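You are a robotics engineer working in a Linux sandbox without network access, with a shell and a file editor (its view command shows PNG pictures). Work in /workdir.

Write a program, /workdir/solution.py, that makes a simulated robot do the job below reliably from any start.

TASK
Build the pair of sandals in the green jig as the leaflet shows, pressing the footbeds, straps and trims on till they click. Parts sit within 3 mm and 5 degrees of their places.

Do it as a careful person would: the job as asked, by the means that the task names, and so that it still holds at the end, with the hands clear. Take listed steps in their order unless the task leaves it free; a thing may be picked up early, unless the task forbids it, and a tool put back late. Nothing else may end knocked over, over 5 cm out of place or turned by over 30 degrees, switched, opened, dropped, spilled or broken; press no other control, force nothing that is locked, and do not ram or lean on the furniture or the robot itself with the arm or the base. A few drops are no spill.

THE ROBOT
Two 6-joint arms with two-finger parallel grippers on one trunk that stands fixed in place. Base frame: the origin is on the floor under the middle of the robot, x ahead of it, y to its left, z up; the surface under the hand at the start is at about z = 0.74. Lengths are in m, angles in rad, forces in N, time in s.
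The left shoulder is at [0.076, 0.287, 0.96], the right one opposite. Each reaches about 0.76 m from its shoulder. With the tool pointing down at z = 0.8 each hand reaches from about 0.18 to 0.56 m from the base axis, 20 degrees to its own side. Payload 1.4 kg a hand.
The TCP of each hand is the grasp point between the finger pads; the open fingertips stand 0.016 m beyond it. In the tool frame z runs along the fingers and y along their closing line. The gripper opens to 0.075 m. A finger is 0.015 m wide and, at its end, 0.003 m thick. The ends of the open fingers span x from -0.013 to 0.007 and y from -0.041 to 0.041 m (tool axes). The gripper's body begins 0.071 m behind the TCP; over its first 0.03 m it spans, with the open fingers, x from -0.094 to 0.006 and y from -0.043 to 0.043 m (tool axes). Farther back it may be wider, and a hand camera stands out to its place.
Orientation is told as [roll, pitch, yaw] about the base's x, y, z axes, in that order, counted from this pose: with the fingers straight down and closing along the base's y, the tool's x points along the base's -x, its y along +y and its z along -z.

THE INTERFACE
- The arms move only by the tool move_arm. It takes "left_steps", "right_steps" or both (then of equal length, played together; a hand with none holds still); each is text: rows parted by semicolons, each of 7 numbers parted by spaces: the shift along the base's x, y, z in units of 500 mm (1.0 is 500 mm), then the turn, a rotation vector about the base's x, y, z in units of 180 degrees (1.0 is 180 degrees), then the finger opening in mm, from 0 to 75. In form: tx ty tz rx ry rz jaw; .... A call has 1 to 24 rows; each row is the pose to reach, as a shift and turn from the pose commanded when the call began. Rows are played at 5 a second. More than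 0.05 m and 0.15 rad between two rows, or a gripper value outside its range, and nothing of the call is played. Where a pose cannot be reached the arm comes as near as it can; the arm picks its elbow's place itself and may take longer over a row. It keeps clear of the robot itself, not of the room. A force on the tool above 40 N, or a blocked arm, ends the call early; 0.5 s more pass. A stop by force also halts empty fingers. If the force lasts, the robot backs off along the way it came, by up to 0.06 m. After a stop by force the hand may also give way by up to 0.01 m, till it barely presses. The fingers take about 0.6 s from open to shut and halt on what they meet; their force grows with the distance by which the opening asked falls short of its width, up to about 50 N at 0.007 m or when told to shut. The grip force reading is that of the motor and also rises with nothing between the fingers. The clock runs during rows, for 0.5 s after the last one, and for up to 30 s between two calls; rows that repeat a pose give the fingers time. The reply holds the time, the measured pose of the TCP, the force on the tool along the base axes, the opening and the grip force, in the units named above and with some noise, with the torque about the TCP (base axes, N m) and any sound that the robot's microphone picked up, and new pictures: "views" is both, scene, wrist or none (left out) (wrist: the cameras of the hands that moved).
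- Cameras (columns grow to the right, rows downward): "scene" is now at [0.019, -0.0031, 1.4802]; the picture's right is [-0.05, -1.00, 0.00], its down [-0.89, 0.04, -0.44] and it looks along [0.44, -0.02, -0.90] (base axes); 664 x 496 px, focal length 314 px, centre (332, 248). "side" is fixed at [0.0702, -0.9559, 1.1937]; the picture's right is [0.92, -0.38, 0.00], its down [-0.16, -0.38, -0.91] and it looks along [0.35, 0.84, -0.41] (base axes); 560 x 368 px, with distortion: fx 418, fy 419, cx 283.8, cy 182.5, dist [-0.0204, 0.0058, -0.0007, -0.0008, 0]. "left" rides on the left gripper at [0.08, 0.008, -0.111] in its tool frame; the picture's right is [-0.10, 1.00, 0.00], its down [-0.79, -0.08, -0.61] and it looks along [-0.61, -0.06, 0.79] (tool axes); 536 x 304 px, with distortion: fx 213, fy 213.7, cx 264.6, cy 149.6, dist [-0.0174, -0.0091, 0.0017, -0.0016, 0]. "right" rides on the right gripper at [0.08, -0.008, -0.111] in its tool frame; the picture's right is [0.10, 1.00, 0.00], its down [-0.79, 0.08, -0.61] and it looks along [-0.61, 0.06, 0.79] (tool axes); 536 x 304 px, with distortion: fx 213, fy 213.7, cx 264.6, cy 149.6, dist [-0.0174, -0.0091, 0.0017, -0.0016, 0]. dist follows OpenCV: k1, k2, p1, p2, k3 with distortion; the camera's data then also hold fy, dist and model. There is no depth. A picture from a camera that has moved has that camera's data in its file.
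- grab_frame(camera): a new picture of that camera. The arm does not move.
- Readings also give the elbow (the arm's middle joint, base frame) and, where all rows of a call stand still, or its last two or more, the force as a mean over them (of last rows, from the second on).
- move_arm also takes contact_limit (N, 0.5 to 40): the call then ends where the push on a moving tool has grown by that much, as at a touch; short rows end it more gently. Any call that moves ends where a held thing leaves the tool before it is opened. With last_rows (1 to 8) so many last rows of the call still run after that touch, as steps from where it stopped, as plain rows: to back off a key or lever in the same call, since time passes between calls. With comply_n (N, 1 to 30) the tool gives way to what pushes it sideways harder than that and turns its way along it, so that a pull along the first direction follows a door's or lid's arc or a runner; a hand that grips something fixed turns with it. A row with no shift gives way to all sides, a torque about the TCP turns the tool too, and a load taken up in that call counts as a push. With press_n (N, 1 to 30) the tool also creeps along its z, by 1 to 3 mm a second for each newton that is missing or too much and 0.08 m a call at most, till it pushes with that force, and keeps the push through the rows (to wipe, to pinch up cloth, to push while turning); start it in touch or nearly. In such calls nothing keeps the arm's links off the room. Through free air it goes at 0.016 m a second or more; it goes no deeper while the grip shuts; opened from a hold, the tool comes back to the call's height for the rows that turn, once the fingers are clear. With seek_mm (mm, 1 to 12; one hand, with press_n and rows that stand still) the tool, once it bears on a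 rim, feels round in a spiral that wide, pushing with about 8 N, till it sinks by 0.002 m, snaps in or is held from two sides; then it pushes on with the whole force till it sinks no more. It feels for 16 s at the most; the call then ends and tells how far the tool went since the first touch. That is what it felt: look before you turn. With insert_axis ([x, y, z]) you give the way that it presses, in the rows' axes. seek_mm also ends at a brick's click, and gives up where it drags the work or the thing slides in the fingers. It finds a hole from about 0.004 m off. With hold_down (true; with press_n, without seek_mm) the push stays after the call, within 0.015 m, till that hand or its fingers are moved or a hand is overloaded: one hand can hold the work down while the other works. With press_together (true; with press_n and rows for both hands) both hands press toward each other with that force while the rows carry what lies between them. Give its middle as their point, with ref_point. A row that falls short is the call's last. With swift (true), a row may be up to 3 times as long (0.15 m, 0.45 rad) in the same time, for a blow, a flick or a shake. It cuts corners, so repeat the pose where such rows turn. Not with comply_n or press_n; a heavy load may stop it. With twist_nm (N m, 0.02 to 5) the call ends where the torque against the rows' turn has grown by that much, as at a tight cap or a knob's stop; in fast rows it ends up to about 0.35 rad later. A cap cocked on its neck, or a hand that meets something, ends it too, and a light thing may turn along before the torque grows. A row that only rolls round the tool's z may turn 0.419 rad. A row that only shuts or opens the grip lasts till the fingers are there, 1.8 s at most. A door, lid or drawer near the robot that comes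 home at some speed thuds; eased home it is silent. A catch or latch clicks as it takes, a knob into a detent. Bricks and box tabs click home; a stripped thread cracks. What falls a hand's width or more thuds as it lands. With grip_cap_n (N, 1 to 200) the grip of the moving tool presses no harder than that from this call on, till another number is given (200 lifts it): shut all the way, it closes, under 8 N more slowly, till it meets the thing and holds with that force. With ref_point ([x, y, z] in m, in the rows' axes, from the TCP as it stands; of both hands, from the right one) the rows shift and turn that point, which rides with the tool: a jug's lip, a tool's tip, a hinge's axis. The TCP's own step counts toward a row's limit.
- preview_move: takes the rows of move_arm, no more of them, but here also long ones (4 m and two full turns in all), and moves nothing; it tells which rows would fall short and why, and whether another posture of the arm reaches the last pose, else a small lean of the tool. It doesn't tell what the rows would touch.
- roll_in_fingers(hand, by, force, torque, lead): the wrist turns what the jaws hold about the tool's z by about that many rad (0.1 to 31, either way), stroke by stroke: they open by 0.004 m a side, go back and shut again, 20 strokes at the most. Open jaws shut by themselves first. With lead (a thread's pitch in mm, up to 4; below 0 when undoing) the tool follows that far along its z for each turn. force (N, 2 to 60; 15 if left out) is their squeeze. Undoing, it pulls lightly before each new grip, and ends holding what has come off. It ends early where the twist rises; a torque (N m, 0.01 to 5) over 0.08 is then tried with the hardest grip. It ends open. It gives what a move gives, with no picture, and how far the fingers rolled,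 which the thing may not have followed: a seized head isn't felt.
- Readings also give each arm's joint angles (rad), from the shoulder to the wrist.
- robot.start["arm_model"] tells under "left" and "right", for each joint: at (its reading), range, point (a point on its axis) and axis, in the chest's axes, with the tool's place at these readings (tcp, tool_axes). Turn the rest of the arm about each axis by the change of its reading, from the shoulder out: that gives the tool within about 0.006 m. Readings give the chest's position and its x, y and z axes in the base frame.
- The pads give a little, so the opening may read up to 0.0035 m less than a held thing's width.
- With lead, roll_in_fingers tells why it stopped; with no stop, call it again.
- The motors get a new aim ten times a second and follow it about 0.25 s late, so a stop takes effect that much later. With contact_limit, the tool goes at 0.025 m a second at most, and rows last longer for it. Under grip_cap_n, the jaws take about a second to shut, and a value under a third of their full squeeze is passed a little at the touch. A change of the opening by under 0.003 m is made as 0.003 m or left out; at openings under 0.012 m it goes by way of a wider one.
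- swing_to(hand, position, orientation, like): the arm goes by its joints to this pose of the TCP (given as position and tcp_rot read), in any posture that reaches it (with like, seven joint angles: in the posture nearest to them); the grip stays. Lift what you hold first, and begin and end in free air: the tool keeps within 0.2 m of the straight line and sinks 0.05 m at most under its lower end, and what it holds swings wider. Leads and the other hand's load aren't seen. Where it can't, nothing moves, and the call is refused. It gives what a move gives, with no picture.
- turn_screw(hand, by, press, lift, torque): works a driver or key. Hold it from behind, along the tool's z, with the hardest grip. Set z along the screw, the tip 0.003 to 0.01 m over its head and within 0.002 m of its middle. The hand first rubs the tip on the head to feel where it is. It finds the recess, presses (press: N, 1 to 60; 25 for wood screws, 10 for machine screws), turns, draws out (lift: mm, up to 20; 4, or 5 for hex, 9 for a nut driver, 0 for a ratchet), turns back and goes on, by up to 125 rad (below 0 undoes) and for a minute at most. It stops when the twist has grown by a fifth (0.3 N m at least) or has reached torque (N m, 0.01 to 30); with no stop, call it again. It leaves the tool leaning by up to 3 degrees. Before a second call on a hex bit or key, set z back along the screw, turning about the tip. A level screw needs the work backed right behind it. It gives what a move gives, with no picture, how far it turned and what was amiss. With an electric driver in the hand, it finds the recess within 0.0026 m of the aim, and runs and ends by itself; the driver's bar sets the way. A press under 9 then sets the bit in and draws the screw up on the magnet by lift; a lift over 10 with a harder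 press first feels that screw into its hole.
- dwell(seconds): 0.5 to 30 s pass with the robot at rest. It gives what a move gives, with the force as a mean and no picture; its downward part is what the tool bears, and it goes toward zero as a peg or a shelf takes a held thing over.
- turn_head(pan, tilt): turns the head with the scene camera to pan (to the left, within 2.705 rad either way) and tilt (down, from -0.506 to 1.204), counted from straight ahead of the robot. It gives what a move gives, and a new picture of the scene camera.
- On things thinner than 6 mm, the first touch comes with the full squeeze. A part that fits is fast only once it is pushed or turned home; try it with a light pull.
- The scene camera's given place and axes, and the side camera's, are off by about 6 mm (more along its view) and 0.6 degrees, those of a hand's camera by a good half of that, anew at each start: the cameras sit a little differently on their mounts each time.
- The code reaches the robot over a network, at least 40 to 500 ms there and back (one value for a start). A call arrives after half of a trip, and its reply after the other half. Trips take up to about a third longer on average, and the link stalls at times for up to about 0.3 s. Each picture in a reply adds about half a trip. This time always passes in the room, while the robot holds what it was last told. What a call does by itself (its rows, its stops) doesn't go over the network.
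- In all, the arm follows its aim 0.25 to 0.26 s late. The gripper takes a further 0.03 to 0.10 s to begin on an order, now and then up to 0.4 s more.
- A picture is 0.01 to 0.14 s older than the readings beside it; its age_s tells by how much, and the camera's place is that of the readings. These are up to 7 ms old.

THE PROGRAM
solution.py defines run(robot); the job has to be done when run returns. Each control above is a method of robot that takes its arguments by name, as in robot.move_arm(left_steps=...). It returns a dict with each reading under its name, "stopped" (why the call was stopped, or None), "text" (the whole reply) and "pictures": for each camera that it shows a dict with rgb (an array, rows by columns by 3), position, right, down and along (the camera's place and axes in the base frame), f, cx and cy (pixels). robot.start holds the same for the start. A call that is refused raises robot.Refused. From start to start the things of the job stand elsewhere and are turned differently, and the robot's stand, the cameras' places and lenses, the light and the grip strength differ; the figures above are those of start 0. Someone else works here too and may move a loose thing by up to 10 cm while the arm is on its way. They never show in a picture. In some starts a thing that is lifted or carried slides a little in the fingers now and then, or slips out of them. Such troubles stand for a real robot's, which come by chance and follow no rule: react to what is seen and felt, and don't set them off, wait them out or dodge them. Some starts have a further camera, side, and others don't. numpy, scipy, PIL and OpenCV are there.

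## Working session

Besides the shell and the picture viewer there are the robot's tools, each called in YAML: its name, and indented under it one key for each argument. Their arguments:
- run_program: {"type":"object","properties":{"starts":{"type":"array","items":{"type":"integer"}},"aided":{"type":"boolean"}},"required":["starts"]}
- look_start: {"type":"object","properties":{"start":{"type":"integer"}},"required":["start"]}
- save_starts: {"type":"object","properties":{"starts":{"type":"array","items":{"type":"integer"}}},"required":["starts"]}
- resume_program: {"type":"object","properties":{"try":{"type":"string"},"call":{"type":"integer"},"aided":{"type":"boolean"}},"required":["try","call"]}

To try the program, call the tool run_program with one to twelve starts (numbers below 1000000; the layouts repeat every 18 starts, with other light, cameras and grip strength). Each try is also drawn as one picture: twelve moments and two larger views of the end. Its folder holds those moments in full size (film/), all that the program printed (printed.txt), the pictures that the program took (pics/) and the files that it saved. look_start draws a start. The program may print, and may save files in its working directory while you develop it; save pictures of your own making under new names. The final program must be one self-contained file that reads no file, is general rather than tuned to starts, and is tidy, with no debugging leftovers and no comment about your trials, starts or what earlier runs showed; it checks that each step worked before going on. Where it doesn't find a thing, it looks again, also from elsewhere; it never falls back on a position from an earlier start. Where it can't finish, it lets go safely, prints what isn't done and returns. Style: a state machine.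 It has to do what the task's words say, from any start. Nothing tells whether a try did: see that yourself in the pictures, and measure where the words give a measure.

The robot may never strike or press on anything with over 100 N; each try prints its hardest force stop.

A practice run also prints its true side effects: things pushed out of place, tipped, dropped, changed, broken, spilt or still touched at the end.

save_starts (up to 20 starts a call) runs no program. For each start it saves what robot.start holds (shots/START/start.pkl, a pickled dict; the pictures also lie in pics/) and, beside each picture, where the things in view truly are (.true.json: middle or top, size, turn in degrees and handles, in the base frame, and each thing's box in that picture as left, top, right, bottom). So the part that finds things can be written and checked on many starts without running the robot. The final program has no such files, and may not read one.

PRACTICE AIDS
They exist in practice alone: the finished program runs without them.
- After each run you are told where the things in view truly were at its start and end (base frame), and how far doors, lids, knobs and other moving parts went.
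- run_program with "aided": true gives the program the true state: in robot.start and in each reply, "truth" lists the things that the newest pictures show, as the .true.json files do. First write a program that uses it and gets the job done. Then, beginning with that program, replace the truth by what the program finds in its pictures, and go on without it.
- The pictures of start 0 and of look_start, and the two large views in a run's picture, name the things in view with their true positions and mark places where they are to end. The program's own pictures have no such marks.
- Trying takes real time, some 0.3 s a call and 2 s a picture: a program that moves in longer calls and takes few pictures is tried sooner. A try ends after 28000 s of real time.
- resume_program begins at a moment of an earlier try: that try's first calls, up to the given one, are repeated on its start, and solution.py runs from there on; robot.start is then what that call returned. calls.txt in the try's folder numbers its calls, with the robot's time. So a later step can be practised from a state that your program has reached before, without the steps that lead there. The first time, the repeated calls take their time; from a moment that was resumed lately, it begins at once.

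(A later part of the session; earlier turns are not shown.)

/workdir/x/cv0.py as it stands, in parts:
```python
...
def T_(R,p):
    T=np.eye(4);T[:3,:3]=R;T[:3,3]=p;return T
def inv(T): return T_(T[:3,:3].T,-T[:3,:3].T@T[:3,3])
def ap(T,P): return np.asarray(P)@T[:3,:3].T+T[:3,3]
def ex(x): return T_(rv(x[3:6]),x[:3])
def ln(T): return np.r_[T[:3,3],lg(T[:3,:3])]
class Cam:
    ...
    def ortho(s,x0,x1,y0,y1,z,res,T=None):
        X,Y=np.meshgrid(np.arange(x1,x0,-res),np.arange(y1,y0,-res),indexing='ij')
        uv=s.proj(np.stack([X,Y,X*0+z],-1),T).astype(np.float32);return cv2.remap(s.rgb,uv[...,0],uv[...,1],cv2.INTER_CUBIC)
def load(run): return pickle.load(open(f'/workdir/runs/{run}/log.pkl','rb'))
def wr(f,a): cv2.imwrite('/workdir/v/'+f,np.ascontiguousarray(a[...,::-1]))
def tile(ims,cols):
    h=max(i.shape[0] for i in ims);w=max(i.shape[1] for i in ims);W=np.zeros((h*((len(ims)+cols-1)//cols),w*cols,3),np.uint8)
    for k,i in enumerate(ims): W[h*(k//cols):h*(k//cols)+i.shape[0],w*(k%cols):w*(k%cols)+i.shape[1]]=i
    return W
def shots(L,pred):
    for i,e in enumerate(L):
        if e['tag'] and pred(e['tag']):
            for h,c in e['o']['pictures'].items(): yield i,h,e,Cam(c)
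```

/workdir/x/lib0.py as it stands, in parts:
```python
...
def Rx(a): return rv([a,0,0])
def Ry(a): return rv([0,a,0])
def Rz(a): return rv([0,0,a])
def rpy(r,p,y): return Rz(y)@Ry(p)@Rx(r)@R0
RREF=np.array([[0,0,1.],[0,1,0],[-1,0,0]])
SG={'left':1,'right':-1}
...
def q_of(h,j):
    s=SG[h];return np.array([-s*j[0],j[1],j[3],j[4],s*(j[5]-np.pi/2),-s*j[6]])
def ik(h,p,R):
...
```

View /workdir/v/a.png

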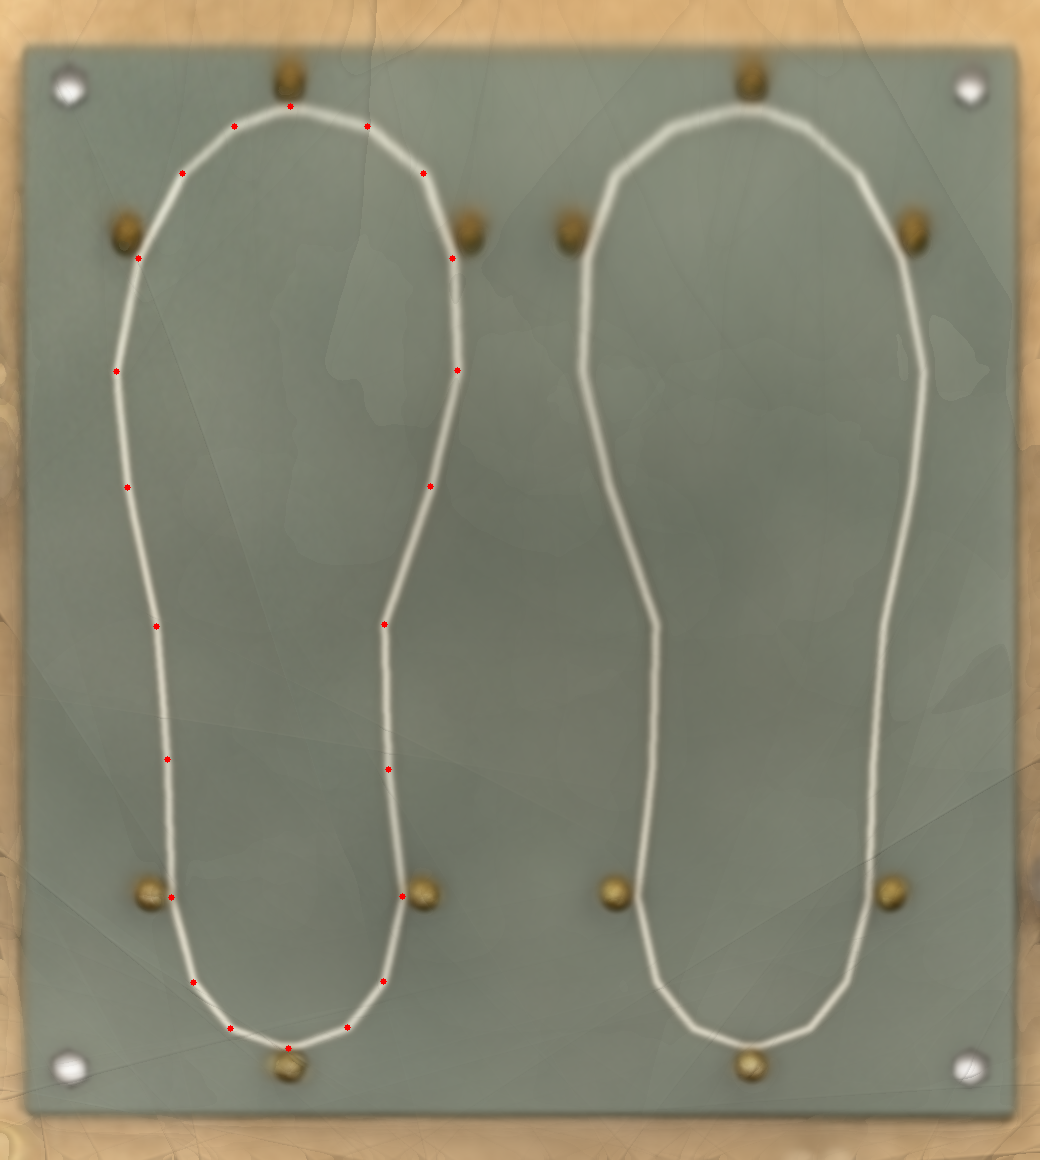

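```bash
cd /workdir/x; cat > kin1.py <<'E'
from cv0 import *
from scipy.optimize import least_squares
F,V=pickle.load(open('/workdir/ba2.pkl','rb'))
F=[f for f in F if f['h']!='scene' and f['s']<.2]
def chain(h,q):
    R=Rz(q[0]);o=np.array([.06,.3*SG[h],.96]);p=o+R@[.02,0,0];P=[o,p];A=[np.array([0,0,1.]),R[:,1]]
    R=R@Ry(q[1]);p=p+R@[0,0,.264];P.append(p);A.append(R[:,1])
    R=R@Ry(q[2]-np.pi/2);p=p+R@[.245,0,.06];P.append(p);A.append(R[:,1])
    R=R@Ry(q[3]);p=p+R@[.074,0,0];P+=[p,p];A.append(R[:,2])
    R=R@Rz(q[4])@Rx(q[5]);A.append(R[:,0]);p=p+R@[.1663,0,-.044]
    return T_(R@RREF,p),np.array(P),np.array(A)
def grav(h,q):
    T,P,A=chain(h,q);C=[(P[1]+P[2])/2,(P[2]+P[3])/2,(P[3]+P[4])/2,P[4],ap(T,[-.035,0,-.1])];M=[1.47,.98,.47,.4,.7];first=[1,2,3,4,5]
    return np.array([sum(m*np.cross(c-P[j],[0,0,-9.81])@A[j] for c,m,k in zip(C,M,first) if k>=j) for j in range(6)])
for f in F:
    o=f['e']['o'];h=f['h'];f['Tt']=T_(rpy(*o[h+'_tcp_rot']),o[h+'_position']);f['M']=inv(f['Tt'])@f['c'].T
    f['qj']=q_of(h,o[h+'_joint angles']);f['q']=ik(h,f['Tt'][:3,3],f['Tt'][:3,:3]);f['g']=grav(h,f['q'])
    f['qc']=ik(h,*f['e']['cmd'][h])
if __name__=='__main__':
  for run in sorted({f['run'] for f in F}):
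    G=[f for f in F if f['run']==run]
    for h in SG: 
        M=np.array([ln(f['M']) for f in G if f['h']==h]);print(h,M.mean(0),M.std(0))
    print('q diff',np.std([f['q']-f['qj'] for f in G],0))
    Mn={h:[f['M'] for f in G if f['h']==h][0] for h in SG}
    def res(x,use,raw=False):
        J=T_(Rz(x[2]),[x[0],x[1],.746+x[3]]);out=[]
        for f in G:
            y=x[5:][:24] if f['h']=='left' else x[29:]
            q=f['q']+y[:6]+use[0]*y[12:18]*f['g']+use[1]*y[18:24]*np.tanh(f['g']/.1)
            T=chain(f['h'],q)[0]@ex(y[6:12])@Mn[f['h']];Tm=f['T'].copy();Tm[:3,3]*=1+x[4]
            e=ln(Mn[f['h']]@inv(T)@J@Tm@inv(Mn[f['h']]));out.append(e)
        out=np.array(out)
        if raw: return out
        pr=np.r_[[10,10,10,.003,.01],np.tile(np.r_[[.05]*6,[.004]*3,[.05]*3,[.02]*6,[.02]*6],2)]
        return np.r_[(out/([.0005]*3+[.003]*3)).ravel(),x/pr]
    for use in [(0,0),(1,0),(1,1)]:
        x=np.zeros(53);x[0]=.45;r=least_squares(res,x,args=(use,),loss='soft_l1',max_nfev=12);x=r.x;e=res(x,use,1)
        print(run,use,'rms mm/mrad',np.round(e.std(0)*1000,2),x[:5])
        if use!=(0,0):
            for y in (x[5:29],x[29:]): print('   ',np.round(y*1000,1).reshape(4,6).tolist())
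E
time python3 kin1.py
```

```text
left [ 0.0804  0.0082 -0.1107 -0.497  -0.5467  1.6002] [0.0002 0.0002 0.0001 0.0006 0.001  0.0006]
right [ 0.0811 -0.0078 -0.1106 -0.5331 -0.4834  1.4139] [0.0003 0.0005 0.0002 0.0008 0.0009 0.0007]
q diff [0.0006 0.0013 0.0021 0.0016 0.0009 0.001 ]
006_start1 (0, 0) rms mm/mrad [ 1.52  2.37  0.97  7.59 11.21  5.22] [ 0.491   0.0166  0.0044  0.005  -0.0039]
006_start1 (1, 0) rms mm/mrad [ 1.67  3.19  0.97  9.35 10.61  4.44] [ 0.492   0.0154  0.004   0.0026 -0.0015]
    [[-6.4, -0.1, 0.9, 0.3, -6.3, -2.5], [1.2, -5.0, -0.8, 2.0, 0.5, -2.2], [-0.0, -0.1, 3.8, 0.3, 0.1, 0.0], [-0.0, -0.0, 0.0, 0.0, 0.0, 0.0]]
    [[-2.9, -1.7, 0.3, -0.3, -5.7, 6.7], [1.0, 0.6, -4.3, 0.5, -6.6, 6.7], [0.0, 0.4, 4.1, -0.6, 0.7, -0.1], [0.0, 0.0, 0.0, 0.0, 0.0, 0.0]]
006_start1 (1, 1) rms mm/mrad [1.37 1.81 0.87 9.32 9.81 4.38] [ 0.4916  0.0163  0.0039  0.003  -0.0021]
    [[-6.5, -0.3, 0.9, 0.3, -6.2, -2.4], [1.0, -4.6, -1.1, 2.0, 0.4, -2.2], [0.0, -0.2, 4.0, 0.2, 0.1, 0.0], [0.0, -0.3, 0.9, -0.0, 0.6, 0.1]]
    [[-3.3, -1.4, 0.7, -0.3, -5.7, 6.5], [1.5, -1.3, -4.0, 0.4, -6.5, 6.6], [0.0, 0.0, 5.2, -0.5, 0.7, -0.1], [0.0, -1.4, 0.7, -0.3, 3.9, -0.9]]
left [ 0.0806  0.0082 -0.1107 -0.495  -0.5471  1.6021] [0.0004 0.0003 0.0002 0.0006 0.0008 0.0008]
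right [ 0.0814 -0.0076 -0.1105 -0.5325 -0.4833  1.4163] [0.0002 0.0004 0.0002 0.0008 0.0011 0.0007]
q diff [0.0007 0.001  0.0013 0.0013 0.001  0.001 ]
006_start10 (0, 0) rms mm/mrad [ 3.96  2.99  3.48 31.77 31.89  9.56] [0.4025 0.0585 0.0092 0.0037 0.003 ]
006_start10 (1, 0) rms mm/mrad [10.49  8.7   5.46 34.9  33.55 19.34] [0.4015 0.061  0.0112 0.0025 0.0055]
    [[-11.2, 4.1, -1.7, 1.2, -0.9, 5.0], [-5.1, -5.2, 3.5, 0.1, 1.8, 5.3], [-0.0, 3.0, -5.9, 2.4, -0.0, 0.0], [-0.0, 0.0, -0.0, 0.0, 0.0, -0.0]]
    [[-26.3, -0.7, 0.5, -1.4, -17.1, 3.3], [-14.0, -27.5, 1.3, 4.4, -7.8, 4.5], [-0.0, -1.4, 3.1, 1.0, 0.1, -0.0], [0.0, 0.0, 0.0, 0.0, 0.0, 0.0]]
006_start10 (1, 1) rms mm/mrad [10.18  8.39  5.16 35.53 33.32 19.36] [0.4019 0.0609 0.0111 0.0024 0.0055]
    [[-11.2, 3.9, -1.7, 1.1, -0.9, 5.0], [-5.0, -5.4, 3.3, -0.1, 1.8, 5.3], [0.0, 2.6, -6.2, 2.4, -0.0, 0.0], [-0.0, 3.9, -1.7, 3.9, -0.4, 0.3]]
    [[-26.3, -0.7, 0.5, -1.5, -17.0, 3.3], [-14.1, -27.6, 1.4, 4.3, -7.8, 4.5], [0.0, -1.3, 3.0, 1.0, 0.1, -0.0], [-0.0, -0.7, 0.5, 0.9, 0.5, -0.3]]
left [ 0.0809  0.0081 -0.1107 -0.4967 -0.548   1.6027] [0.0002 0.0003 0.0002 0.0009 0.0008 0.0006]
right [ 0.0807 -0.0087 -0.1105 -0.534  -0.4839  1.4165] [0.0007 0.0005 0.0003 0.0005 0.001  0.0007]
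q diff [0.0007 0.0011 0.0016 0.0014 0.0009 0.0009]
006_start13 (0, 0) rms mm/mrad [ 1.76  2.7   3.48 18.55 13.68  4.1 ] [ 0.4939  0.0212 -0.0067  0.0024 -0.0031]
006_start13 (1, 0) rms mm/mrad [ 1.56  3.09  3.7  23.52 17.11  3.69] [ 0.494   0.0214 -0.0088  0.0019 -0.0038]
    [[0.2, 2.5, 0.9, 6.4, 19.2, 5.5], [-7.1, 0.6, 1.8, -14.5, -9.9, 5.5], [-0.0, -0.7, 5.2, 0.6, 0.3, 0.1], [0.0, -0.0, 0.0, 0.0, -0.0, 0.0]]
    [[23.2, -3.3, 1.0, -3.9, -14.8, -15.6], [1.5, -6.0, 0.5, -0.0, -12.6, -15.3], [-0.0, -0.6, 1.7, -1.0, 1.7, 0.0], [0.0, 0.0, 0.0, 0.0, 0.0, 0.0]]
006_start13 (1, 1) rms mm/mrad [ 1.55  3.09  3.71 23.93 16.45  3.66] [ 0.4943  0.0206 -0.0092  0.0017 -0.0032]
    [[-0.3, 2.3, 1.0, 6.0, 18.8, 5.3], [-6.8, -0.1, 2.3, -14.1, -10.2, 5.4], [-0.0, -1.0, 5.1, 0.1, 0.3, 0.1], [0.0, 2.3, 1.0, 2.5, 1.5, 0.8]]
    [[23.3, -3.3, 0.8, -3.7, -13.9, -15.2], [2.0, -5.8, 0.5, -0.3, -12.0, -14.9], [-0.0, -0.3, 1.7, -0.8, 1.5, 0.0], [-0.0, -3.2, 0.8, 0.6, 10.2, 0.3]]
real	0m37.404s
user	0m41.304s
sys	0m0.169s
```

```bash
cd /workdir/x; cat > kin2.py <<'E'
from kin1 import *
def gn(res,n,it=5):
    x=np.zeros(n)
    for k in range(it):
        r=res(x);J=np.stack([(res(x+np.eye(n)[i]*1e-6)-r)/1e-6 for i in range(n)],1)
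        x=x-np.linalg.lstsq(J,r,rcond=None)[0]
    return x
if __name__=='__main__':
  for run in sorted({f['run'] for f in F}):
    G=[f for f in F if f['run']==run]
    Mn={h:[f['M'] for f in G if f['h']==h][0] for h in SG}
    def res(x,use,raw=False):
        J=T_(Rz(x[2]),[x[0]+.45,x[1],.746+x[3]]);out=[]
        for f in G:
            y=x[5:][:24] if f['h']=='left' else x[29:]
            q=f['q']+y[:6]+use[0]*y[12:18]*f['g']+use[1]*y[18:24]*np.tanh(f['g']/.1)
            T=chain(f['h'],q)[0]@ex(y[6:12])@Mn[f['h']];Tm=f['T'].copy();Tm[:3,3]*=1+x[4]
            e=ln(Mn[f['h']]@inv(T)@J@Tm@inv(Mn[f['h']]));out.append(e)
        out=np.array(out)
        if raw: return out
        pr=np.r_[[10,10,10,.003,.01],np.tile(np.r_[[.05]*6,[.004]*3,[.05]*3,[.02]*6,[.02]*6],2)]
        return np.r_[(out/([.0005]*3+[.003]*3)).ravel(),x/pr]
    for use in [(0,0),(1,0),(1,1)]:
        x=gn(lambda x:res(x,use),53,3);e=res(x,use,1)
        print(run,use,'rms mm/mrad',np.round(e.std(0)*1000,2),x[:5])
        if use!=(0,0):
            for y in (x[5:29],x[29:]): print('   ',np.round(y*1000,1).reshape(4,6).tolist())
    if run=='006_start10':
        for f,r in list(zip(G,e))[:28]: print(f['h'][0],f['e']['tag'],np.round(r*1000,1),np.round((f['qc']-f['q'])*1000),np.round(f['g'],2))
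E
time python3 kin2.py
```

```text
006_start1 (0, 0) rms mm/mrad [0.82 0.74 0.66 2.41 2.18 3.16] [0.0473 0.0196 0.0021 0.0017 0.0086]
006_start1 (1, 0) rms mm/mrad [0.78 0.68 0.63 1.69 1.96 2.99] [ 0.0468  0.0177 -0.0013  0.0041  0.0053]
    [[3.2, 4.8, -3.9, 12.8, -14.3, -1.8], [1.1, -1.5, -0.9, -0.1, -0.2, 8.6], [0.0, -0.1, 0.4, 8.6, 6.6, 17.0], [-0.0, -0.0, 0.0, 0.0, -0.0, 0.0]]
    [[2.2, -15.2, 5.7, 11.4, -33.5, 7.8], [2.3, -1.7, -2.3, -4.2, -3.6, 19.3], [0.0, 1.1, 0.5, 5.2, -2.0, -0.7], [0.0, 0.0, 0.0, 0.0, 0.0, 0.0]]
006_start1 (1, 1) rms mm/mrad [0.79 0.66 0.63 1.69 1.88 2.87] [ 0.0467  0.0179 -0.001   0.0036  0.0051]
    [[3.5, 4.3, -1.2, 11.6, -14.8, -1.7], [1.1, -1.4, -0.6, -0.8, -0.5, 8.0], [0.0, -0.1, 0.3, 3.3, -19.5, 1.2], [0.0, 0.7, -0.2, 2.2, 4.0, 12.6]]
    [[2.6, -12.0, 4.3, 9.3, -33.5, 7.9], [2.3, -1.7, -2.1, -4.3, -3.5, 19.2], [-0.0, 1.0, 0.7, 3.8, -8.3, 0.1], [0.0, -1.9, 0.7, 1.7, 1.2, -0.5]]
006_start10 (0, 0) rms mm/mrad [0.83 0.8  0.66 2.69 2.83 2.52] [-0.0611  0.0821  0.027  -0.0006  0.0111]
006_start10 (1, 0) rms mm/mrad [0.79 0.71 0.56 1.98 2.47 2.43] [-0.0616  0.0798  0.0205 -0.0003  0.0091]
    [[2.7, 2.3, -7.4, 48.3, 59.6, 26.3], [0.4, 2.0, 0.6, -5.1, -5.4, 12.8], [0.0, 0.3, 3.5, 10.4, 4.1, 0.5], [-0.0, 0.0, -0.0, -0.0, 0.0, -0.0]]
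    [[31.7, -10.4, 5.8, -4.9, -20.1, 23.0], [-0.2, 1.2, 1.8, 2.6, 1.2, 14.9], [0.0, 1.2, 0.8, 10.3, -0.2, 5.8], [-0.0, 0.0, 0.0, 0.0, 0.0, -0.0]]
006_start10 (1, 1) rms mm/mrad [0.73 0.74 0.54 1.91 2.48 2.39] [-0.0614  0.0796  0.0203 -0.0004  0.0086]
    [[2.5, 4.5, -18.0, 49.6, 59.1, 26.2], [0.2, 1.9, 0.7, -5.4, -5.9, 13.0], [0.0, 0.1, 6.1, -3.2, -4.5, 0.2], [-0.0, 0.7, -2.9, 4.7, 1.3, 1.6]]
    [[31.0, -8.8, 3.5, -4.3, -20.1, 23.0], [-0.2, 1.2, 2.0, 2.2, 0.9, 15.0], [0.0, 1.2, 1.1, 10.9, -0.6, 0.8], [0.0, -1.4, 0.6, -0.3, 0.2, 7.3]]
l jig [-0.4  0.2 -0.4  3.   6.1 -1.3] [ 2. 11. -7. -3.  6. 11.] [ 0.    9.34  4.63 -0.19 -0.04 -0.  ]
l jig [-0.3 -0.1 -0.  -0.6  1.6  0.8] [ 7.  6. -3.  1. -5.  0.] [ 0.    9.62  4.42 -0.3   0.06  0.  ]
l jig [ 0.5 -0.4 -0.7  2.4  2.6  0.4] [ 3. -4. -2.  2. -2.  6.] [ 0.    8.99  4.85 -0.02  0.05  0.  ]
l jig [-0.4  0.4 -0.2  2.3  2.6 -4.2] [-5.  8. -6. 10. -0. -9.] [ 0.   10.32  4.64 -0.22  0.05 -0.  ]
l jig [ 0.2  0.1 -0.   0.2  1.5 -2.9] [-4. -6. -6.  7.  2. -6.] [ 0.    9.61  4.92 -0.12  0.   -0.01]
l jig [-1.  -0.2  0.1 -0.3 -3.5 -4.6] [ -2.  12. -18.   8.  -5.  -2.] [ 0.   10.66  4.96 -0.11  0.05 -0.  ]
l jig [ 0.  -0.   0.3 -0.1  0.9 -1.9] [ -5.  19. -27.  19.   4.   2.] [ 0.   11.85  4.89 -0.18  0.03 -0.01]
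l jig [ 0.5  0.1  0.5  1.  -3.4  3.8] [ -0. -11.   4.  -6.  -2.  -5.] [ 0.   11.94  5.04  0.    0.15  0.  ]
l jig [1.9 0.3 0.  1.1 2.9 0.9] [  2.  -5.   4. -11.   5.   5.] [ 0.    7.86  4.43 -0.09  0.12 -0.  ]
l jig [-0.6  0.4  1.2 -1.  -3.5  1.4] [ -5.  -0.   9. -13.   5.  -3.] [0.   7.46 5.15 0.72 0.05 0.03]
l jig [-0.5 -0.   0.4  0.8 -1.3 -2.3] [-0.  3. -1. -1.  5.  3.] [0.   7.17 4.86 0.39 0.02 0.01]
l jig [ 0.9 -1.2  0.3 -1.8 -1.8  1.7] [ 4. -6. -2.  8. -4.  3.] [0.   6.77 4.71 0.24 0.08 0.01]
l jig [ 0.2  0.9  0.2 -0.7 -0.2 -2.1] [ 2.  3.  6. -5. -1. 10.] [0.   6.98 4.7  0.36 0.04 0.01]
l jig [ 0.3 -0.3 -1.   3.5 -3.5 -1. ] [  4. -18.  11.   0.  -6.  -1.] [0.   6.86 4.97 0.18 0.08 0.01]
l jig [ 0.6  0.8  0.3 -2.6 -4.  -2.2] [ -7. -12.   6.   2.  -1.   5.] [0.   5.95 4.81 0.33 0.14 0.01]
l jig [ 0.5  1.7  0.3 -3.3  5.1 -0.9] [ 6.  4.  9. -7.  4. 15.] [0.   8.18 4.78 0.37 0.06 0.  ]
l jig [-1.  -0.5 -0.8  0.5 -2.   4.6] [  3.  19. -23.   8.   3.  -4.] [ 0.   10.77  4.72 -0.18  0.05  0.01]
l jig [-0.8 -1.1 -0.1 -2.2  0.5  4.6] [ 12. -16.  13.  -6.  -6.  14.] [ 0.    2.8   5.3   0.73  0.03 -0.01]
l small [-0.5 -0.8 -0.2 -2.3 -0.7  5.4] [10. -6.  6. -8. -8. 12.] [ 0.    2.82  5.3   0.73  0.03 -0.01]
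r jig [ 0.  -0.7 -0.4 -1.5 -0.6  2.3] [-2.  7.  4. -7.  1.  1.] [ 0.    9.88  4.99  0.19 -0.04 -0.01]
r jig [-0.3  0.7  0.5  0.4  3.3 -2.2] [ 2.  2.  3. -9. -6.  1.] [ 0.   10.18  5.16  0.31 -0.03 -0.  ]
r jig [-0.4  0.4 -0.6 -0.6  3.4  0.3] [-6.  7.  5. -8.  1. -5.] [ 0.   11.26  5.25  0.22 -0.02 -0.  ]
r jig [ 0.4  0.6 -0.1  0.8 -0.5  0.5] [-2. -8.  7. -5.  5.  5.] [ 0.   10.99  4.98 -0.05 -0.07 -0.01]
r jig [-0.5  0.1 -0.6 -2.2  1.1 -0.3] [-2.  9.  1. -7. -0.  2.] [ 0.   11.22  5.1   0.17  0.01 -0.  ]
r jig [-0.2 -0.4 -0.3  0.  -4.3  3. ] [-1. -3.  8. -5.  2. -4.] [ 0.    9.94  5.32  0.31 -0.07 -0.01]
r jig [ 0.6  1.1  0.2 -2.1  0.  -0.9] [ -6. -15.  12.  -5.   1.  -5.] [ 0.    9.33  5.18  0.25 -0.01 -0.  ]
r jig [ 1.   1.  -0.  -3.1 -0.1 -2.2] [ -4. -15.  11.  -6.  -0. -11.] [ 0.    9.23  5.17  0.28 -0.   -0.  ]
r jig [-0.3  0.1 -0.9 -1.  -1.2  0. ] [ -2.   7. -10.  11.   5. -11.] [ 0.   10.6   5.11  0.2  -0.13 -0.02]
006_start13 (0, 0) rms mm/mrad [ 1.2   2.22  3.04 11.61  2.86  3.77] [0.042  0.032  0.03   0.0048 0.0026]
006_start13 (1, 0) rms mm/mrad [ 1.21  2.24  2.98 10.34  3.46  3.33] [0.0441 0.0298 0.0261 0.0012 0.0012]
    [[3.7, 23.4, 17.5, 39.0, 66.6, -11.3], [-1.9, -0.5, -2.5, 2.0, -2.3, -7.8], [-0.0, -1.0, -4.6, 13.3, 6.1, 30.3], [-0.0, 0.0, 0.0, -0.0, 0.0, -0.0]]
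    [[41.8, 0.5, -27.6, -23.2, -44.5, -36.8], [1.9, -4.3, -7.2, -1.4, 0.5, -7.0], [0.0, -0.0, 6.7, 3.9, 1.9, 29.1], [0.0, -0.0, 0.0, 0.0, -0.0, 0.0]]
006_start13 (1, 1) rms mm/mrad [ 1.18  2.17  2.97 10.2   3.27  2.92] [0.0439 0.0299 0.027  0.0009 0.0012]
    [[3.7, 20.4, 67.7, 38.3, 67.3, -12.5], [-1.5, -0.4, -2.8, 2.5, -2.0, -9.6], [0.0, -0.8, -17.1, -4.5, 23.2, 2.4], [0.0, 3.3, 10.8, 11.7, -2.5, 24.3]]
    [[42.2, 0.3, -22.4, -23.4, -43.9, -37.1], [1.7, -4.4, -7.0, -0.9, -0.1, -6.6], [-0.0, -0.0, 6.6, -1.5, -33.3, 1.6], [0.0, 0.1, -3.6, 2.4, 5.3, 16.4]]
real	0m15.899s
user	0m15.784s
sys	0m0.185s
```

```bash
cd /workdir/x; cat > kin3.py <<'E'
from kin2 import *
for run in sorted({f['run'] for f in F}):
    G=[f for f in F if f['run']==run];L=load(run)
    Mn={h:[f['M'] for f in G if f['h']==h][0] for h in SG}
    for h in SG:
        play=np.zeros(6);qp=None;S={}
        for i,e in enumerate(L):
            q=ik(h,np.array(e['o'][h+'_position']),rpy(*e['o'][h+'_tcp_rot']))
            if qp is not None: play=np.clip(play+(q-qp)/.003,-1,1)
            qp=q;S[i]=play
        for f in G:
            if f['h']==h: f['play']=S[f['i']]
    def res(x,use,raw=False):
        J=T_(Rz(x[2]),[x[0]+.45,x[1],.746+x[3]]);out=[]
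        for f in G:
            y=x[5:][:30] if f['h']=='left' else x[35:]
            q=f['q']+y[:6]+y[12:18]*f['g']+use[0]*y[18:24]*f['play']+use[1]*y[24:30]*(f['qc']-f['q'])*100
            T=chain(f['h'],q)[0]@ex(y[6:12])@Mn[f['h']];Tm=f['T'].copy();Tm[:3,3]*=1+x[4]
            e=ln(Mn[f['h']]@inv(T)@J@Tm@inv(Mn[f['h']]));out.append(e)
        out=np.array(out)
        if raw: return out
        pr=np.r_[[10,10,10,.003,.01],np.tile(np.r_[[.05]*6,[.004]*3,[.02]*3,[.02]*6,[.005]*6,[.005]*6],2)]
        return np.r_[(out/([.0005]*3+[.002]*3)).ravel(),x/pr]
    x=gn(lambda x:res(x,(0,0)),65,2);e=res(x,(0,0),1);G=[f for f,r in zip(G,e) if np.linalg.norm(r[3:])<.03]
    for use in [(0,0),(1,0),(0,1),(1,1)]:
        x=gn(lambda x:res(x,use),65,3);e=res(x,use,1)
        print(run,len(G),use,'rms mm/mrad',np.round(e.std(0)*1000,2),x[:5])
        if use==(1,1):
            for y in (x[5:35],x[35:]): print('   ',np.round(y*1000,1).reshape(5,6).tolist())
    if run=='006_start1':
        for f,r in list(zip(G,res(x,(0,0),1))):
          if f['e']['tag']=='small': print(f['h'][0],np.round(r*1000,1),np.round((f['qc']-f['q'])*1000),np.round(1000*(f['Tt'][:3,3]-f['e']['cmd'][f['h']][0]),1),np.round(1000*f['Tt'][:3,3],1),np.round(1000*(f['T']@inv(Mn[f['h']]))[:3,3],1))
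E
time python3 kin3.py
```

```text
006_start1 56 (0, 0) rms mm/mrad [0.8  0.68 0.64 1.62 1.85 2.96] [ 0.0469  0.0179 -0.0016  0.0039  0.0054]
006_start1 56 (1, 0) rms mm/mrad [0.56 0.49 0.61 1.61 1.62 2.61] [ 0.0471  0.0179 -0.0011  0.0047  0.002 ]
006_start1 56 (0, 1) rms mm/mrad [0.67 0.55 0.54 1.49 1.65 2.69] [ 0.047   0.018  -0.0025  0.0033  0.0036]
006_start1 56 (1, 1) rms mm/mrad [0.53 0.46 0.53 1.54 1.47 2.56] [ 0.0473  0.0181 -0.0017  0.0037  0.0013]
    [[4.8, 8.7, -17.0, 11.1, -13.8, 5.3], [0.6, -2.3, -0.5, 1.2, 0.3, 3.3], [-0.0, -0.3, 3.0, 5.3, -0.9, 23.9], [-1.7, 0.0, 0.2, -0.3, -1.9, -0.4], [-0.8, -0.9, -1.7, -0.6, 0.6, -0.5]]
    [[3.2, -8.9, -9.2, 9.4, -35.0, 22.5], [1.8, -2.3, -1.8, -4.8, -2.8, 6.1], [0.0, 0.9, 2.7, 6.4, -3.2, -16.8], [-1.4, -0.3, 0.3, 0.0, -0.3, -0.2], [-2.9, -0.5, -0.2, 0.6, -1.8, -0.8]]
l [ 1.  -0.1 -0.   2.   1.2  4. ] [ -0.   5. -17.  11.   1.  -0.] [-2.2  2.2 -2.7] [366.8  20.8 865.3] [-134.1    2.3  112. ]
l [ 1.2 -0.3 -0.2  0.9 -1.5  3.8] [ -2.   7. -14.  11.   2.  -2.] [-0.8  1.3 -0.4] [371.2  19.9 867.6] [-130.     1.2  114.3]
l [ 1.  -0.2 -0.1  0.2  0.2  3.5] [  3.   9. -15.  15.  -2.   2.] [-1.3 -0.3  0.3] [373.7  18.3 868.3] [-127.3   -0.3  115. ]
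l [ 0.5 -0.   0.4 -0.3  0.4  3.6] [-1.  4. -8. 14.  0. -2.] [ 0.8 -0.3  0.2] [372.8  18.3 868.2] [-127.5   -0.   114.7]
l [-0.4  1.2  0.8 -1.8  0.8  1.4] [-3. -3. -7. 12.  3. -6.] [ 0.6  0.7 -2.5] [369.6  19.3 865.5] [-129.9    2.3  111.9]
l [-0.4  1.4  0.7 -1.9  0.5 -0.3] [-4. -6. -4. 12.  5. -8.] [ 0.9  0.4 -2.8] [366.9  19.  865.2] [-132.7    2.2  111.6]
l [ 0.6  0.6  0.6 -0.2 -0.   2.4] [-1. -3. -6.  6.  4. -2.] [-0.6  0.6 -2.6] [365.4  22.2 865.4] [-135.     4.4  111.6]
l [ 1.1 -0.1  0.3  0.4  1.1  2.9] [ 2. -6. -2.  6.  1. -0.] [-0.5 -0.7 -2.7] [365.5  23.9 865.3] [-135.4    5.3  111.7]
l [-0.6  1.3  0.5 -0.8  0.1 -0.3] [  1.  -0. -11.  10.   2.  -3.] [-1.6  0.8 -2.8] [364.4  22.4 865.2] [-135.1    5.5  111.9]
l [-0.2  1.3  0.2 -1.2 -0.2  1.1] [-4.  6. -9. 10.  6. -6.] [0.3 0.9 0.3] [366.3  19.5 868.3] [-133.7    2.6  115.1]
r [ 1.1  0.4  0.2 -0.7  1.2 -2. ] [-4.  2. -8.  7.  5. -0.] [-1.4  0.3 -1.4] [ 379.5 -112.2  856.4] [-122.1 -134.8  104. ]
r [ 1.3  0.3  0.1 -0.3  1.7 -2.6] [-3.  5. -9.  9.  6. -4.] [-0.6  0.3 -0.2] [ 383.3 -112.2  857.6] [-118.6 -134.7  105.2]
r [ 1.1  0.4  0.3 -0.7  0.9 -2. ] [-5.  6. -6.  6.  6. -5.] [-0.5  0.8  0.6] [ 386.4 -111.7  858.4] [-115.2 -134.3  105.8]
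r [ 0.7  0.2 -0.   0.4  1.1 -1.9] [-3. -3.  2.  4.  5. -4.] [ 1.2  0.9 -0.5] [ 385.1 -111.6  857.3] [-116.4 -134.6  105. ]
r [0.3 0.7 0.2 0.2 1.4 0.4] [-1. -3. -3.  5.  5.  1.] [-0.1 -0.5 -1.7] [ 380.8 -113.   856.1] [-120.  -135.8  104. ]
r [-0.5 -0.6 -0.4  2.2 -0.1  1.4] [-2. -4. -3.  4.  3.  1.] [-0.5 -0.  -2. ] [ 377.4 -112.5  855.8] [-123.5 -137.   103.6]
r [-0.7 -0.9 -0.3  0.5 -0.1  1.6] [-1. -2. -4.  3.  0.  1.] [-1.1 -0.1 -1.6] [ 376.8 -109.6  856.2] [-124.  -134.4  103.8]
r [-0.6 -0.6 -0.  -0.  -0.5  0.5] [-0.  1. -9.  3. -3.  2.] [-2.5 -0.5 -1.6] [ 375.4 -107.   856.2] [-125.2 -131.4  103.7]
r [ 1.1  0.1  0.5 -0.3  3.3 -2.2] [-4.  0. -6.  4.  2. -5.] [-1.6  0.8 -1.3] [ 376.3 -108.7  856.5] [-125.2 -131.4  103.7]
r [ 0.8  0.4  0.4  1.1  1.7 -2.6] [-5. -3. -4.  6.  3. -7.] [-0.7  1.3 -1.5] [ 377.2 -111.2  856.3] [-124.1 -133.9  103.8]
006_start10 47 (0, 0) rms mm/mrad [0.82 0.73 0.56 1.87 2.27 2.42] [-0.0615  0.0796  0.0201  0.0005  0.0092]
006_start10 47 (1, 0) rms mm/mrad [0.51 0.45 0.5  1.63 2.13 1.84] [-0.061   0.0795  0.0197  0.0024  0.0068]
006_start10 47 (0, 1) rms mm/mrad [0.62 0.65 0.44 1.83 2.06 2.12] [-0.0614  0.0794  0.0196  0.0012  0.0078]
006_start10 47 (1, 1) rms mm/mrad [0.46 0.42 0.47 1.6  1.95 1.63] [-0.0605  0.079   0.019   0.0019  0.0074]
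    [[2.6, 2.8, -19.0, 57.0, 61.1, 35.8], [0.2, 1.3, 0.5, -4.3, -4.7, 4.3], [0.0, 0.5, 3.7, 6.9, -1.2, 11.3], [-2.6, -1.0, 0.5, 0.1, -1.3, -1.7], [0.5, 2.0, 2.8, 1.5, 1.2, 3.0]]
    [[28.7, -12.4, 3.8, 1.7, -20.9, 32.9], [-0.7, 1.1, 1.0, 0.2, 0.7, 4.0], [-0.0, 1.3, 0.3, 9.3, 10.5, 5.6], [-2.1, -0.1, -0.0, -0.0, -0.6, -0.6], [0.1, -1.2, -0.9, -0.6, -0.6, 0.3]]
006_start13 55 (0, 0) rms mm/mrad [0.87 0.75 0.48 2.15 1.74 2.75] [0.0468 0.0291 0.0227 0.     0.0113]
006_start13 55 (1, 0) rms mm/mrad [0.5  0.54 0.43 1.71 1.88 2.3 ] [0.047  0.0289 0.0218 0.0006 0.0075]
006_start13 55 (0, 1) rms mm/mrad [0.64 0.6  0.42 1.81 1.65 2.23] [ 0.0462  0.0293  0.0234 -0.0002  0.0077]
006_start13 55 (1, 1) rms mm/mrad [0.47 0.53 0.43 1.7  1.68 2.03] [0.0466 0.0293 0.0231 0.     0.0068]
    [[4.8, 19.6, -29.2, 41.3, 61.7, -12.2], [-2.7, 0.9, -1.7, -3.6, -4.3, -2.9], [0.0, -0.2, 3.8, 7.3, -3.3, 38.8], [-1.4, 0.1, 0.5, 0.0, -0.6, -1.2], [-3.6, -1.4, -1.6, 0.7, -3.0, 0.9]]
    [[38.6, 10.0, -40.0, -24.6, -45.5, -42.8], [2.3, -4.3, -8.8, -1.5, 1.6, -2.1], [-0.0, -0.3, 8.1, 1.1, -6.0, 29.5], [-1.8, -0.3, 0.5, -0.6, -0.5, 0.4], [-1.9, 0.5, 1.0, 1.4, -1.3, -4.9]]
real	0m28.480s
user	0m29.146s
sys	0m0.234s
```

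```bash
cd /workdir
cat > k4.py <<'E'
from x.cv0 import *
ims=[]
for run in ['006_start1','006_start10','006_start13']:
    L=load(run)
    S=list(shots(L,lambda t:t=='scene'))+list(shots(L,lambda t:t.startswith('instep')))[1:2]
    for i,h,e,c in S:
        a=c.rgb if h!='scene' else c.rgb[130:380,64:600]
        f=np.log(cv2.GaussianBlur(a.astype(np.float32),(0,0),.8)+8)
        A=f[...,0]-f[...,1];B=f[...,1]-f[...,2];m=(f[...,0]>5)&(B>.15);a0,b0=np.median(A[m]),np.median(B[m]);print(run,h,a0,b0)
        g=lambda x:np.repeat(np.uint8(np.clip(128+x,0,255))[...,None],3,2)
        ims+=[a,g((A-a0)*900),g((B-b0)*700)]
wr('a.png',tile(ims,3))
E
python3 k4.py
```

```text
006_start1 scene 0.22241688 0.33242655
006_start1 left 0.21939754 0.33994722
006_start10 scene 0.16247344 0.32093573
006_start10 right 0.18730402 0.32540703
006_start13 scene 0.09327984 0.27155924
006_start13 left 0.17295647 0.3238597
```

View /workdir/v/a.png

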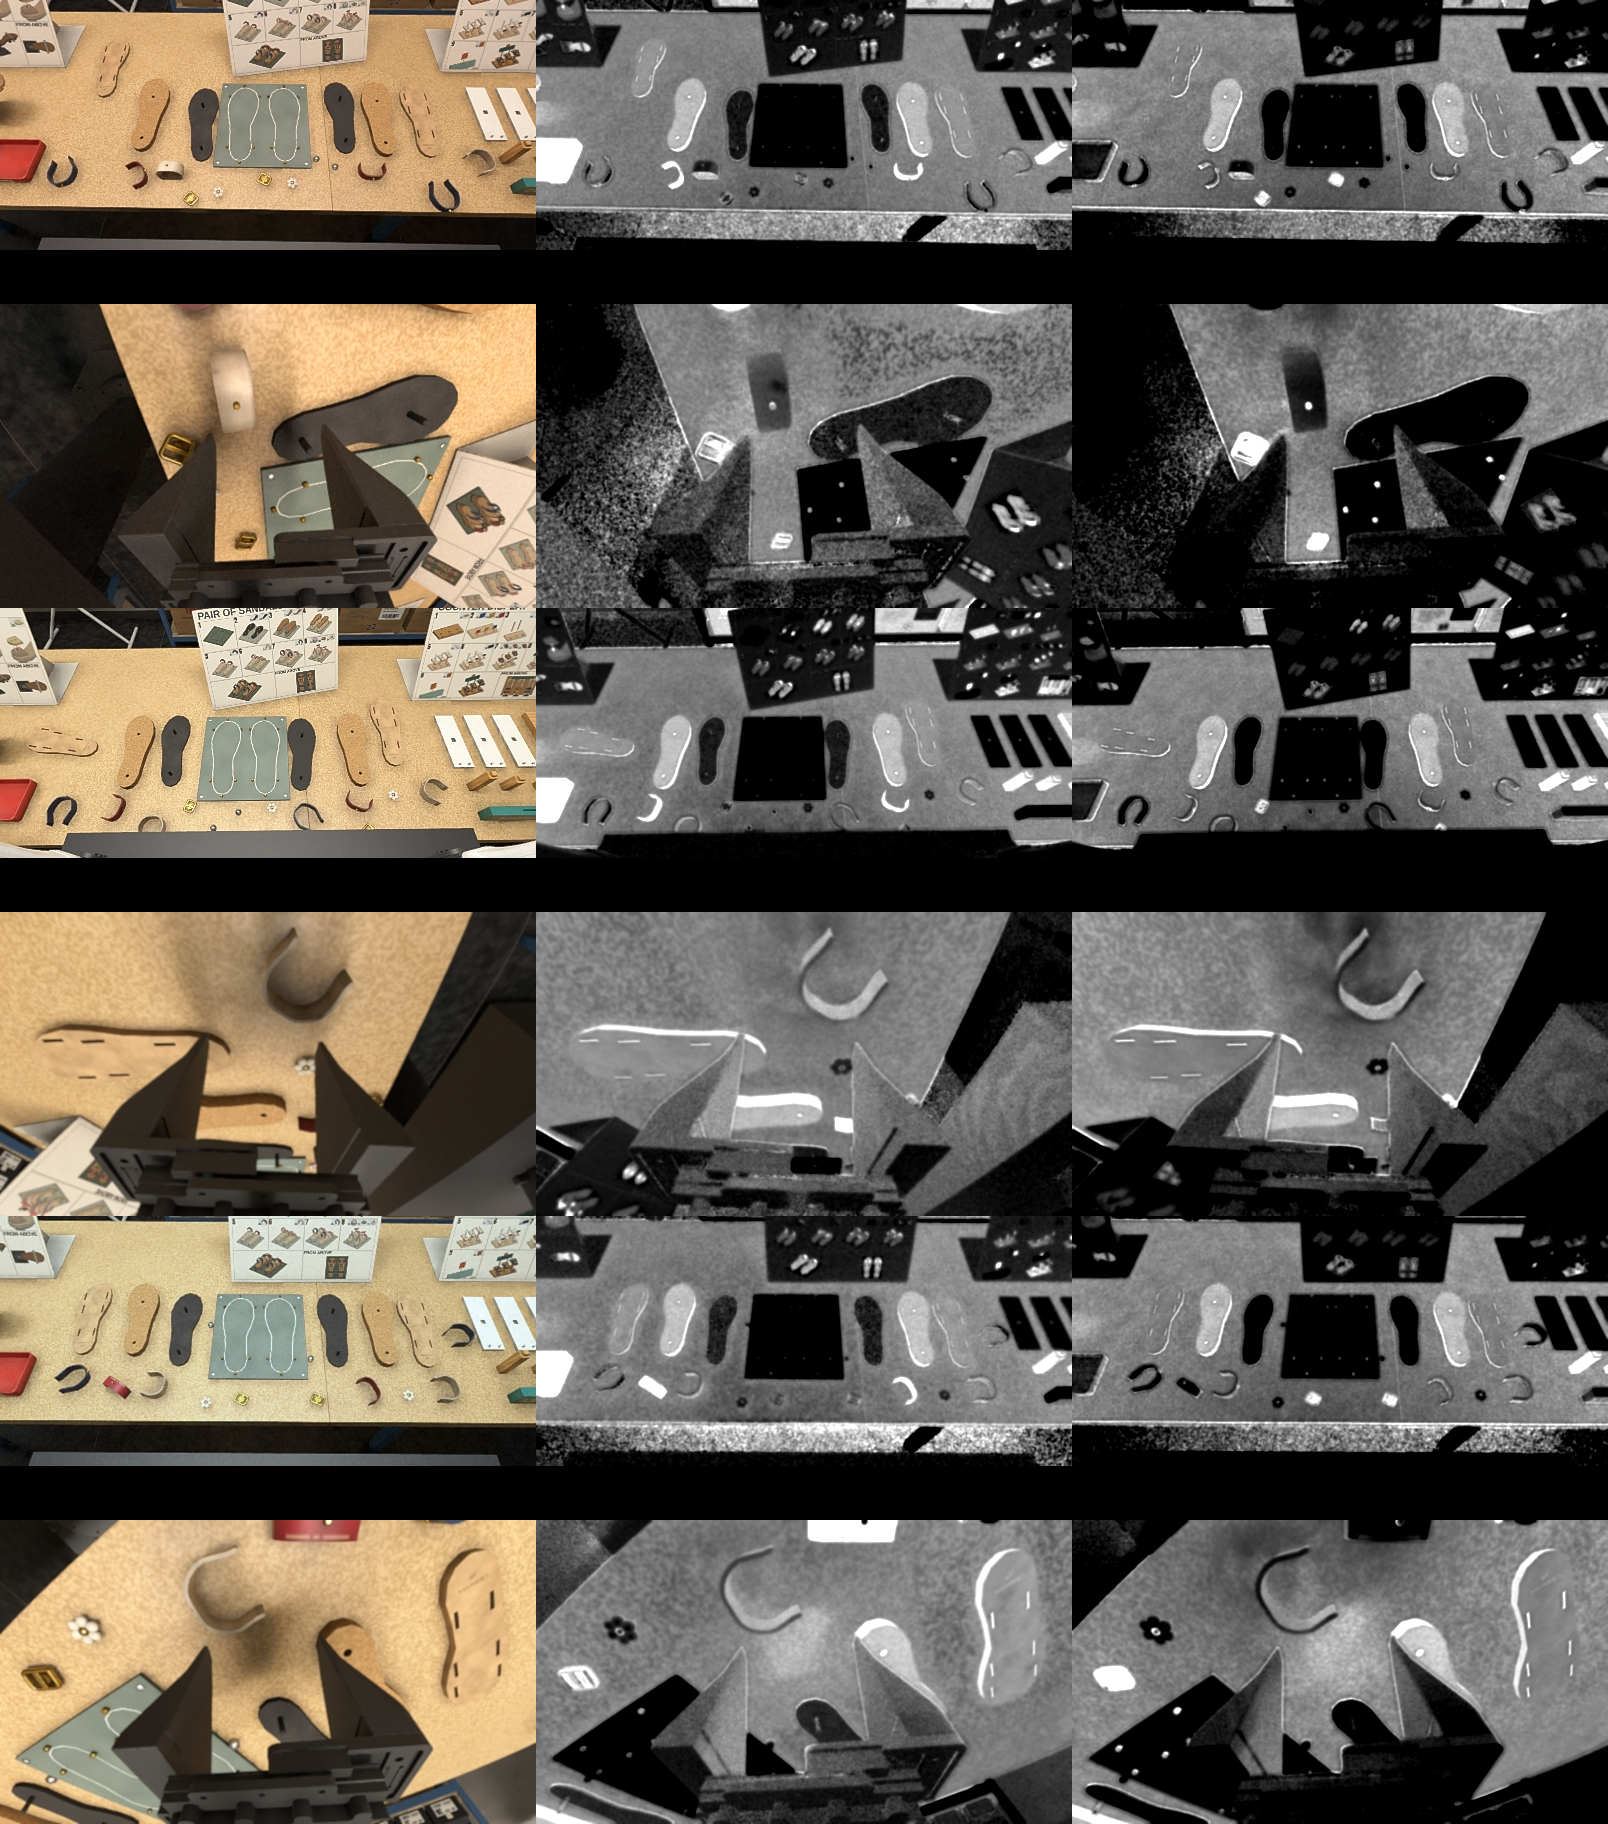

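```bash
cd /workdir/x; cat > kin4.py <<'E'
from kin2 import *
OUT=[]
for run in sorted({f['run'] for f in F}):
    G=[f for f in F if f['run']==run];L=load(run)
    Mn={h:[f['M'] for f in G if f['h']==h][0] for h in SG};S={}
    for h in SG:
        play=np.zeros(6);qp=None
        for i,e in enumerate(L):
            q=ik(h,np.array(e['o'][h+'_position']),rpy(*e['o'][h+'_tcp_rot']))
            if qp is not None: play=np.clip(play+(q-qp)/.003,-1,1)
            qp=q;S[i,h]=(q,play,grav(h,q))
    def camT(x,i,h):
        y=x[5:][:24] if h=='left' else x[29:];q,play,g=S[i,h]
        return chain(h,q+y[:6]+y[12:18]*g+y[18:24]*play)[0]@ex(y[6:12])@Mn[h]
    def res(x,raw=False):
        J=T_(Rz(x[2]),[x[0]+.45,x[1],.746+x[3]]);out=[]
        for f in G:
            Tm=f['T'].copy();Tm[:3,3]*=1+x[4]
            out.append(ln(Mn[f['h']]@inv(camT(x,f['i'],f['h']))@J@Tm@inv(Mn[f['h']])))
        out=np.array(out)
        if raw: return out
        pr=np.r_[[10,10,10,.0001,.01],np.tile(np.r_[[.05]*6,[.004]*3,[.01]*3,[.01]*6,[.003]*6],2)]
        return np.r_[(out/([.0005]*3+[.002]*3)).ravel(),x/pr]
    x=gn(res,53,2);e=res(x,1);G=[f for f,r in zip(G,e) if np.linalg.norm(r[3:])<.03];x=gn(res,53,3);print(x[:5])
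    tr={t['name']+str(t['centre'][1]>x[1]):t for t in [e for e in L if e['tag']=='scene'][0]['o']['truth']}
    for i,h,e,c in shots(L,lambda t:t!='scene'):
        c.T=camT(x,i,h);t=None
        if e['tag'] in tr:
            t=min([u for u in e['o']['truth'] if u['name']==tr[e['tag']]['name']] or [tr[e['tag']]],key=lambda u:np.linalg.norm(np.subtract(u['centre'],tr[e['tag']]['centre'])))
        OUT.append(dict(run=run,i=i,h=h,c=c,tag=e['tag'],t=t,J=T_(Rz(x[2]),[x[0]+.45,x[1],.74]),M=Mn[h]))
pickle.dump(OUT,open('/workdir/views.pkl','wb'))
E
python3 kin4.py; cat > k5.py <<'E'
from cv0 import *
O=pickle.load(open('/workdir/views.pkl','rb'));ims=[]
for n in ['toe','instep','ankle']:
    S=[o for o in O if o['t'] and o['t']['name'].startswith(n) and o['t']['tilt']==90]
    def sc(o):
        d=o['c'].T[:3,3]-o['t']['centre'];return -d[2]/np.linalg.norm(d)**2
    S.sort(key=sc)
    for o in S[:2]+S[-2:]:
        t=o['t'];W=T_(Rz(np.radians(t['yaw'])+np.pi/2),[*t['centre'][:2],0]);im=o['c'].ortho(-.05,.05,-.05,.05,t['foot_top_z'][1],.00022,inv(W)@o['c'].T)
        im=np.uint8(255*(im/255)**.65);cv2.putText(im,o['run']+' %d'%o['i'],(3,12),0,.4,(0,0,255));ims.append(im)
wr('a.png',tile(ims,4))
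E
python3 k5.py
```

```text
[ 0.0481  0.0181 -0.0009  0.0001  0.0038]
[-0.0609  0.08    0.0205  0.      0.0074]
[0.0471 0.0289 0.0218 0.     0.008 ]
```

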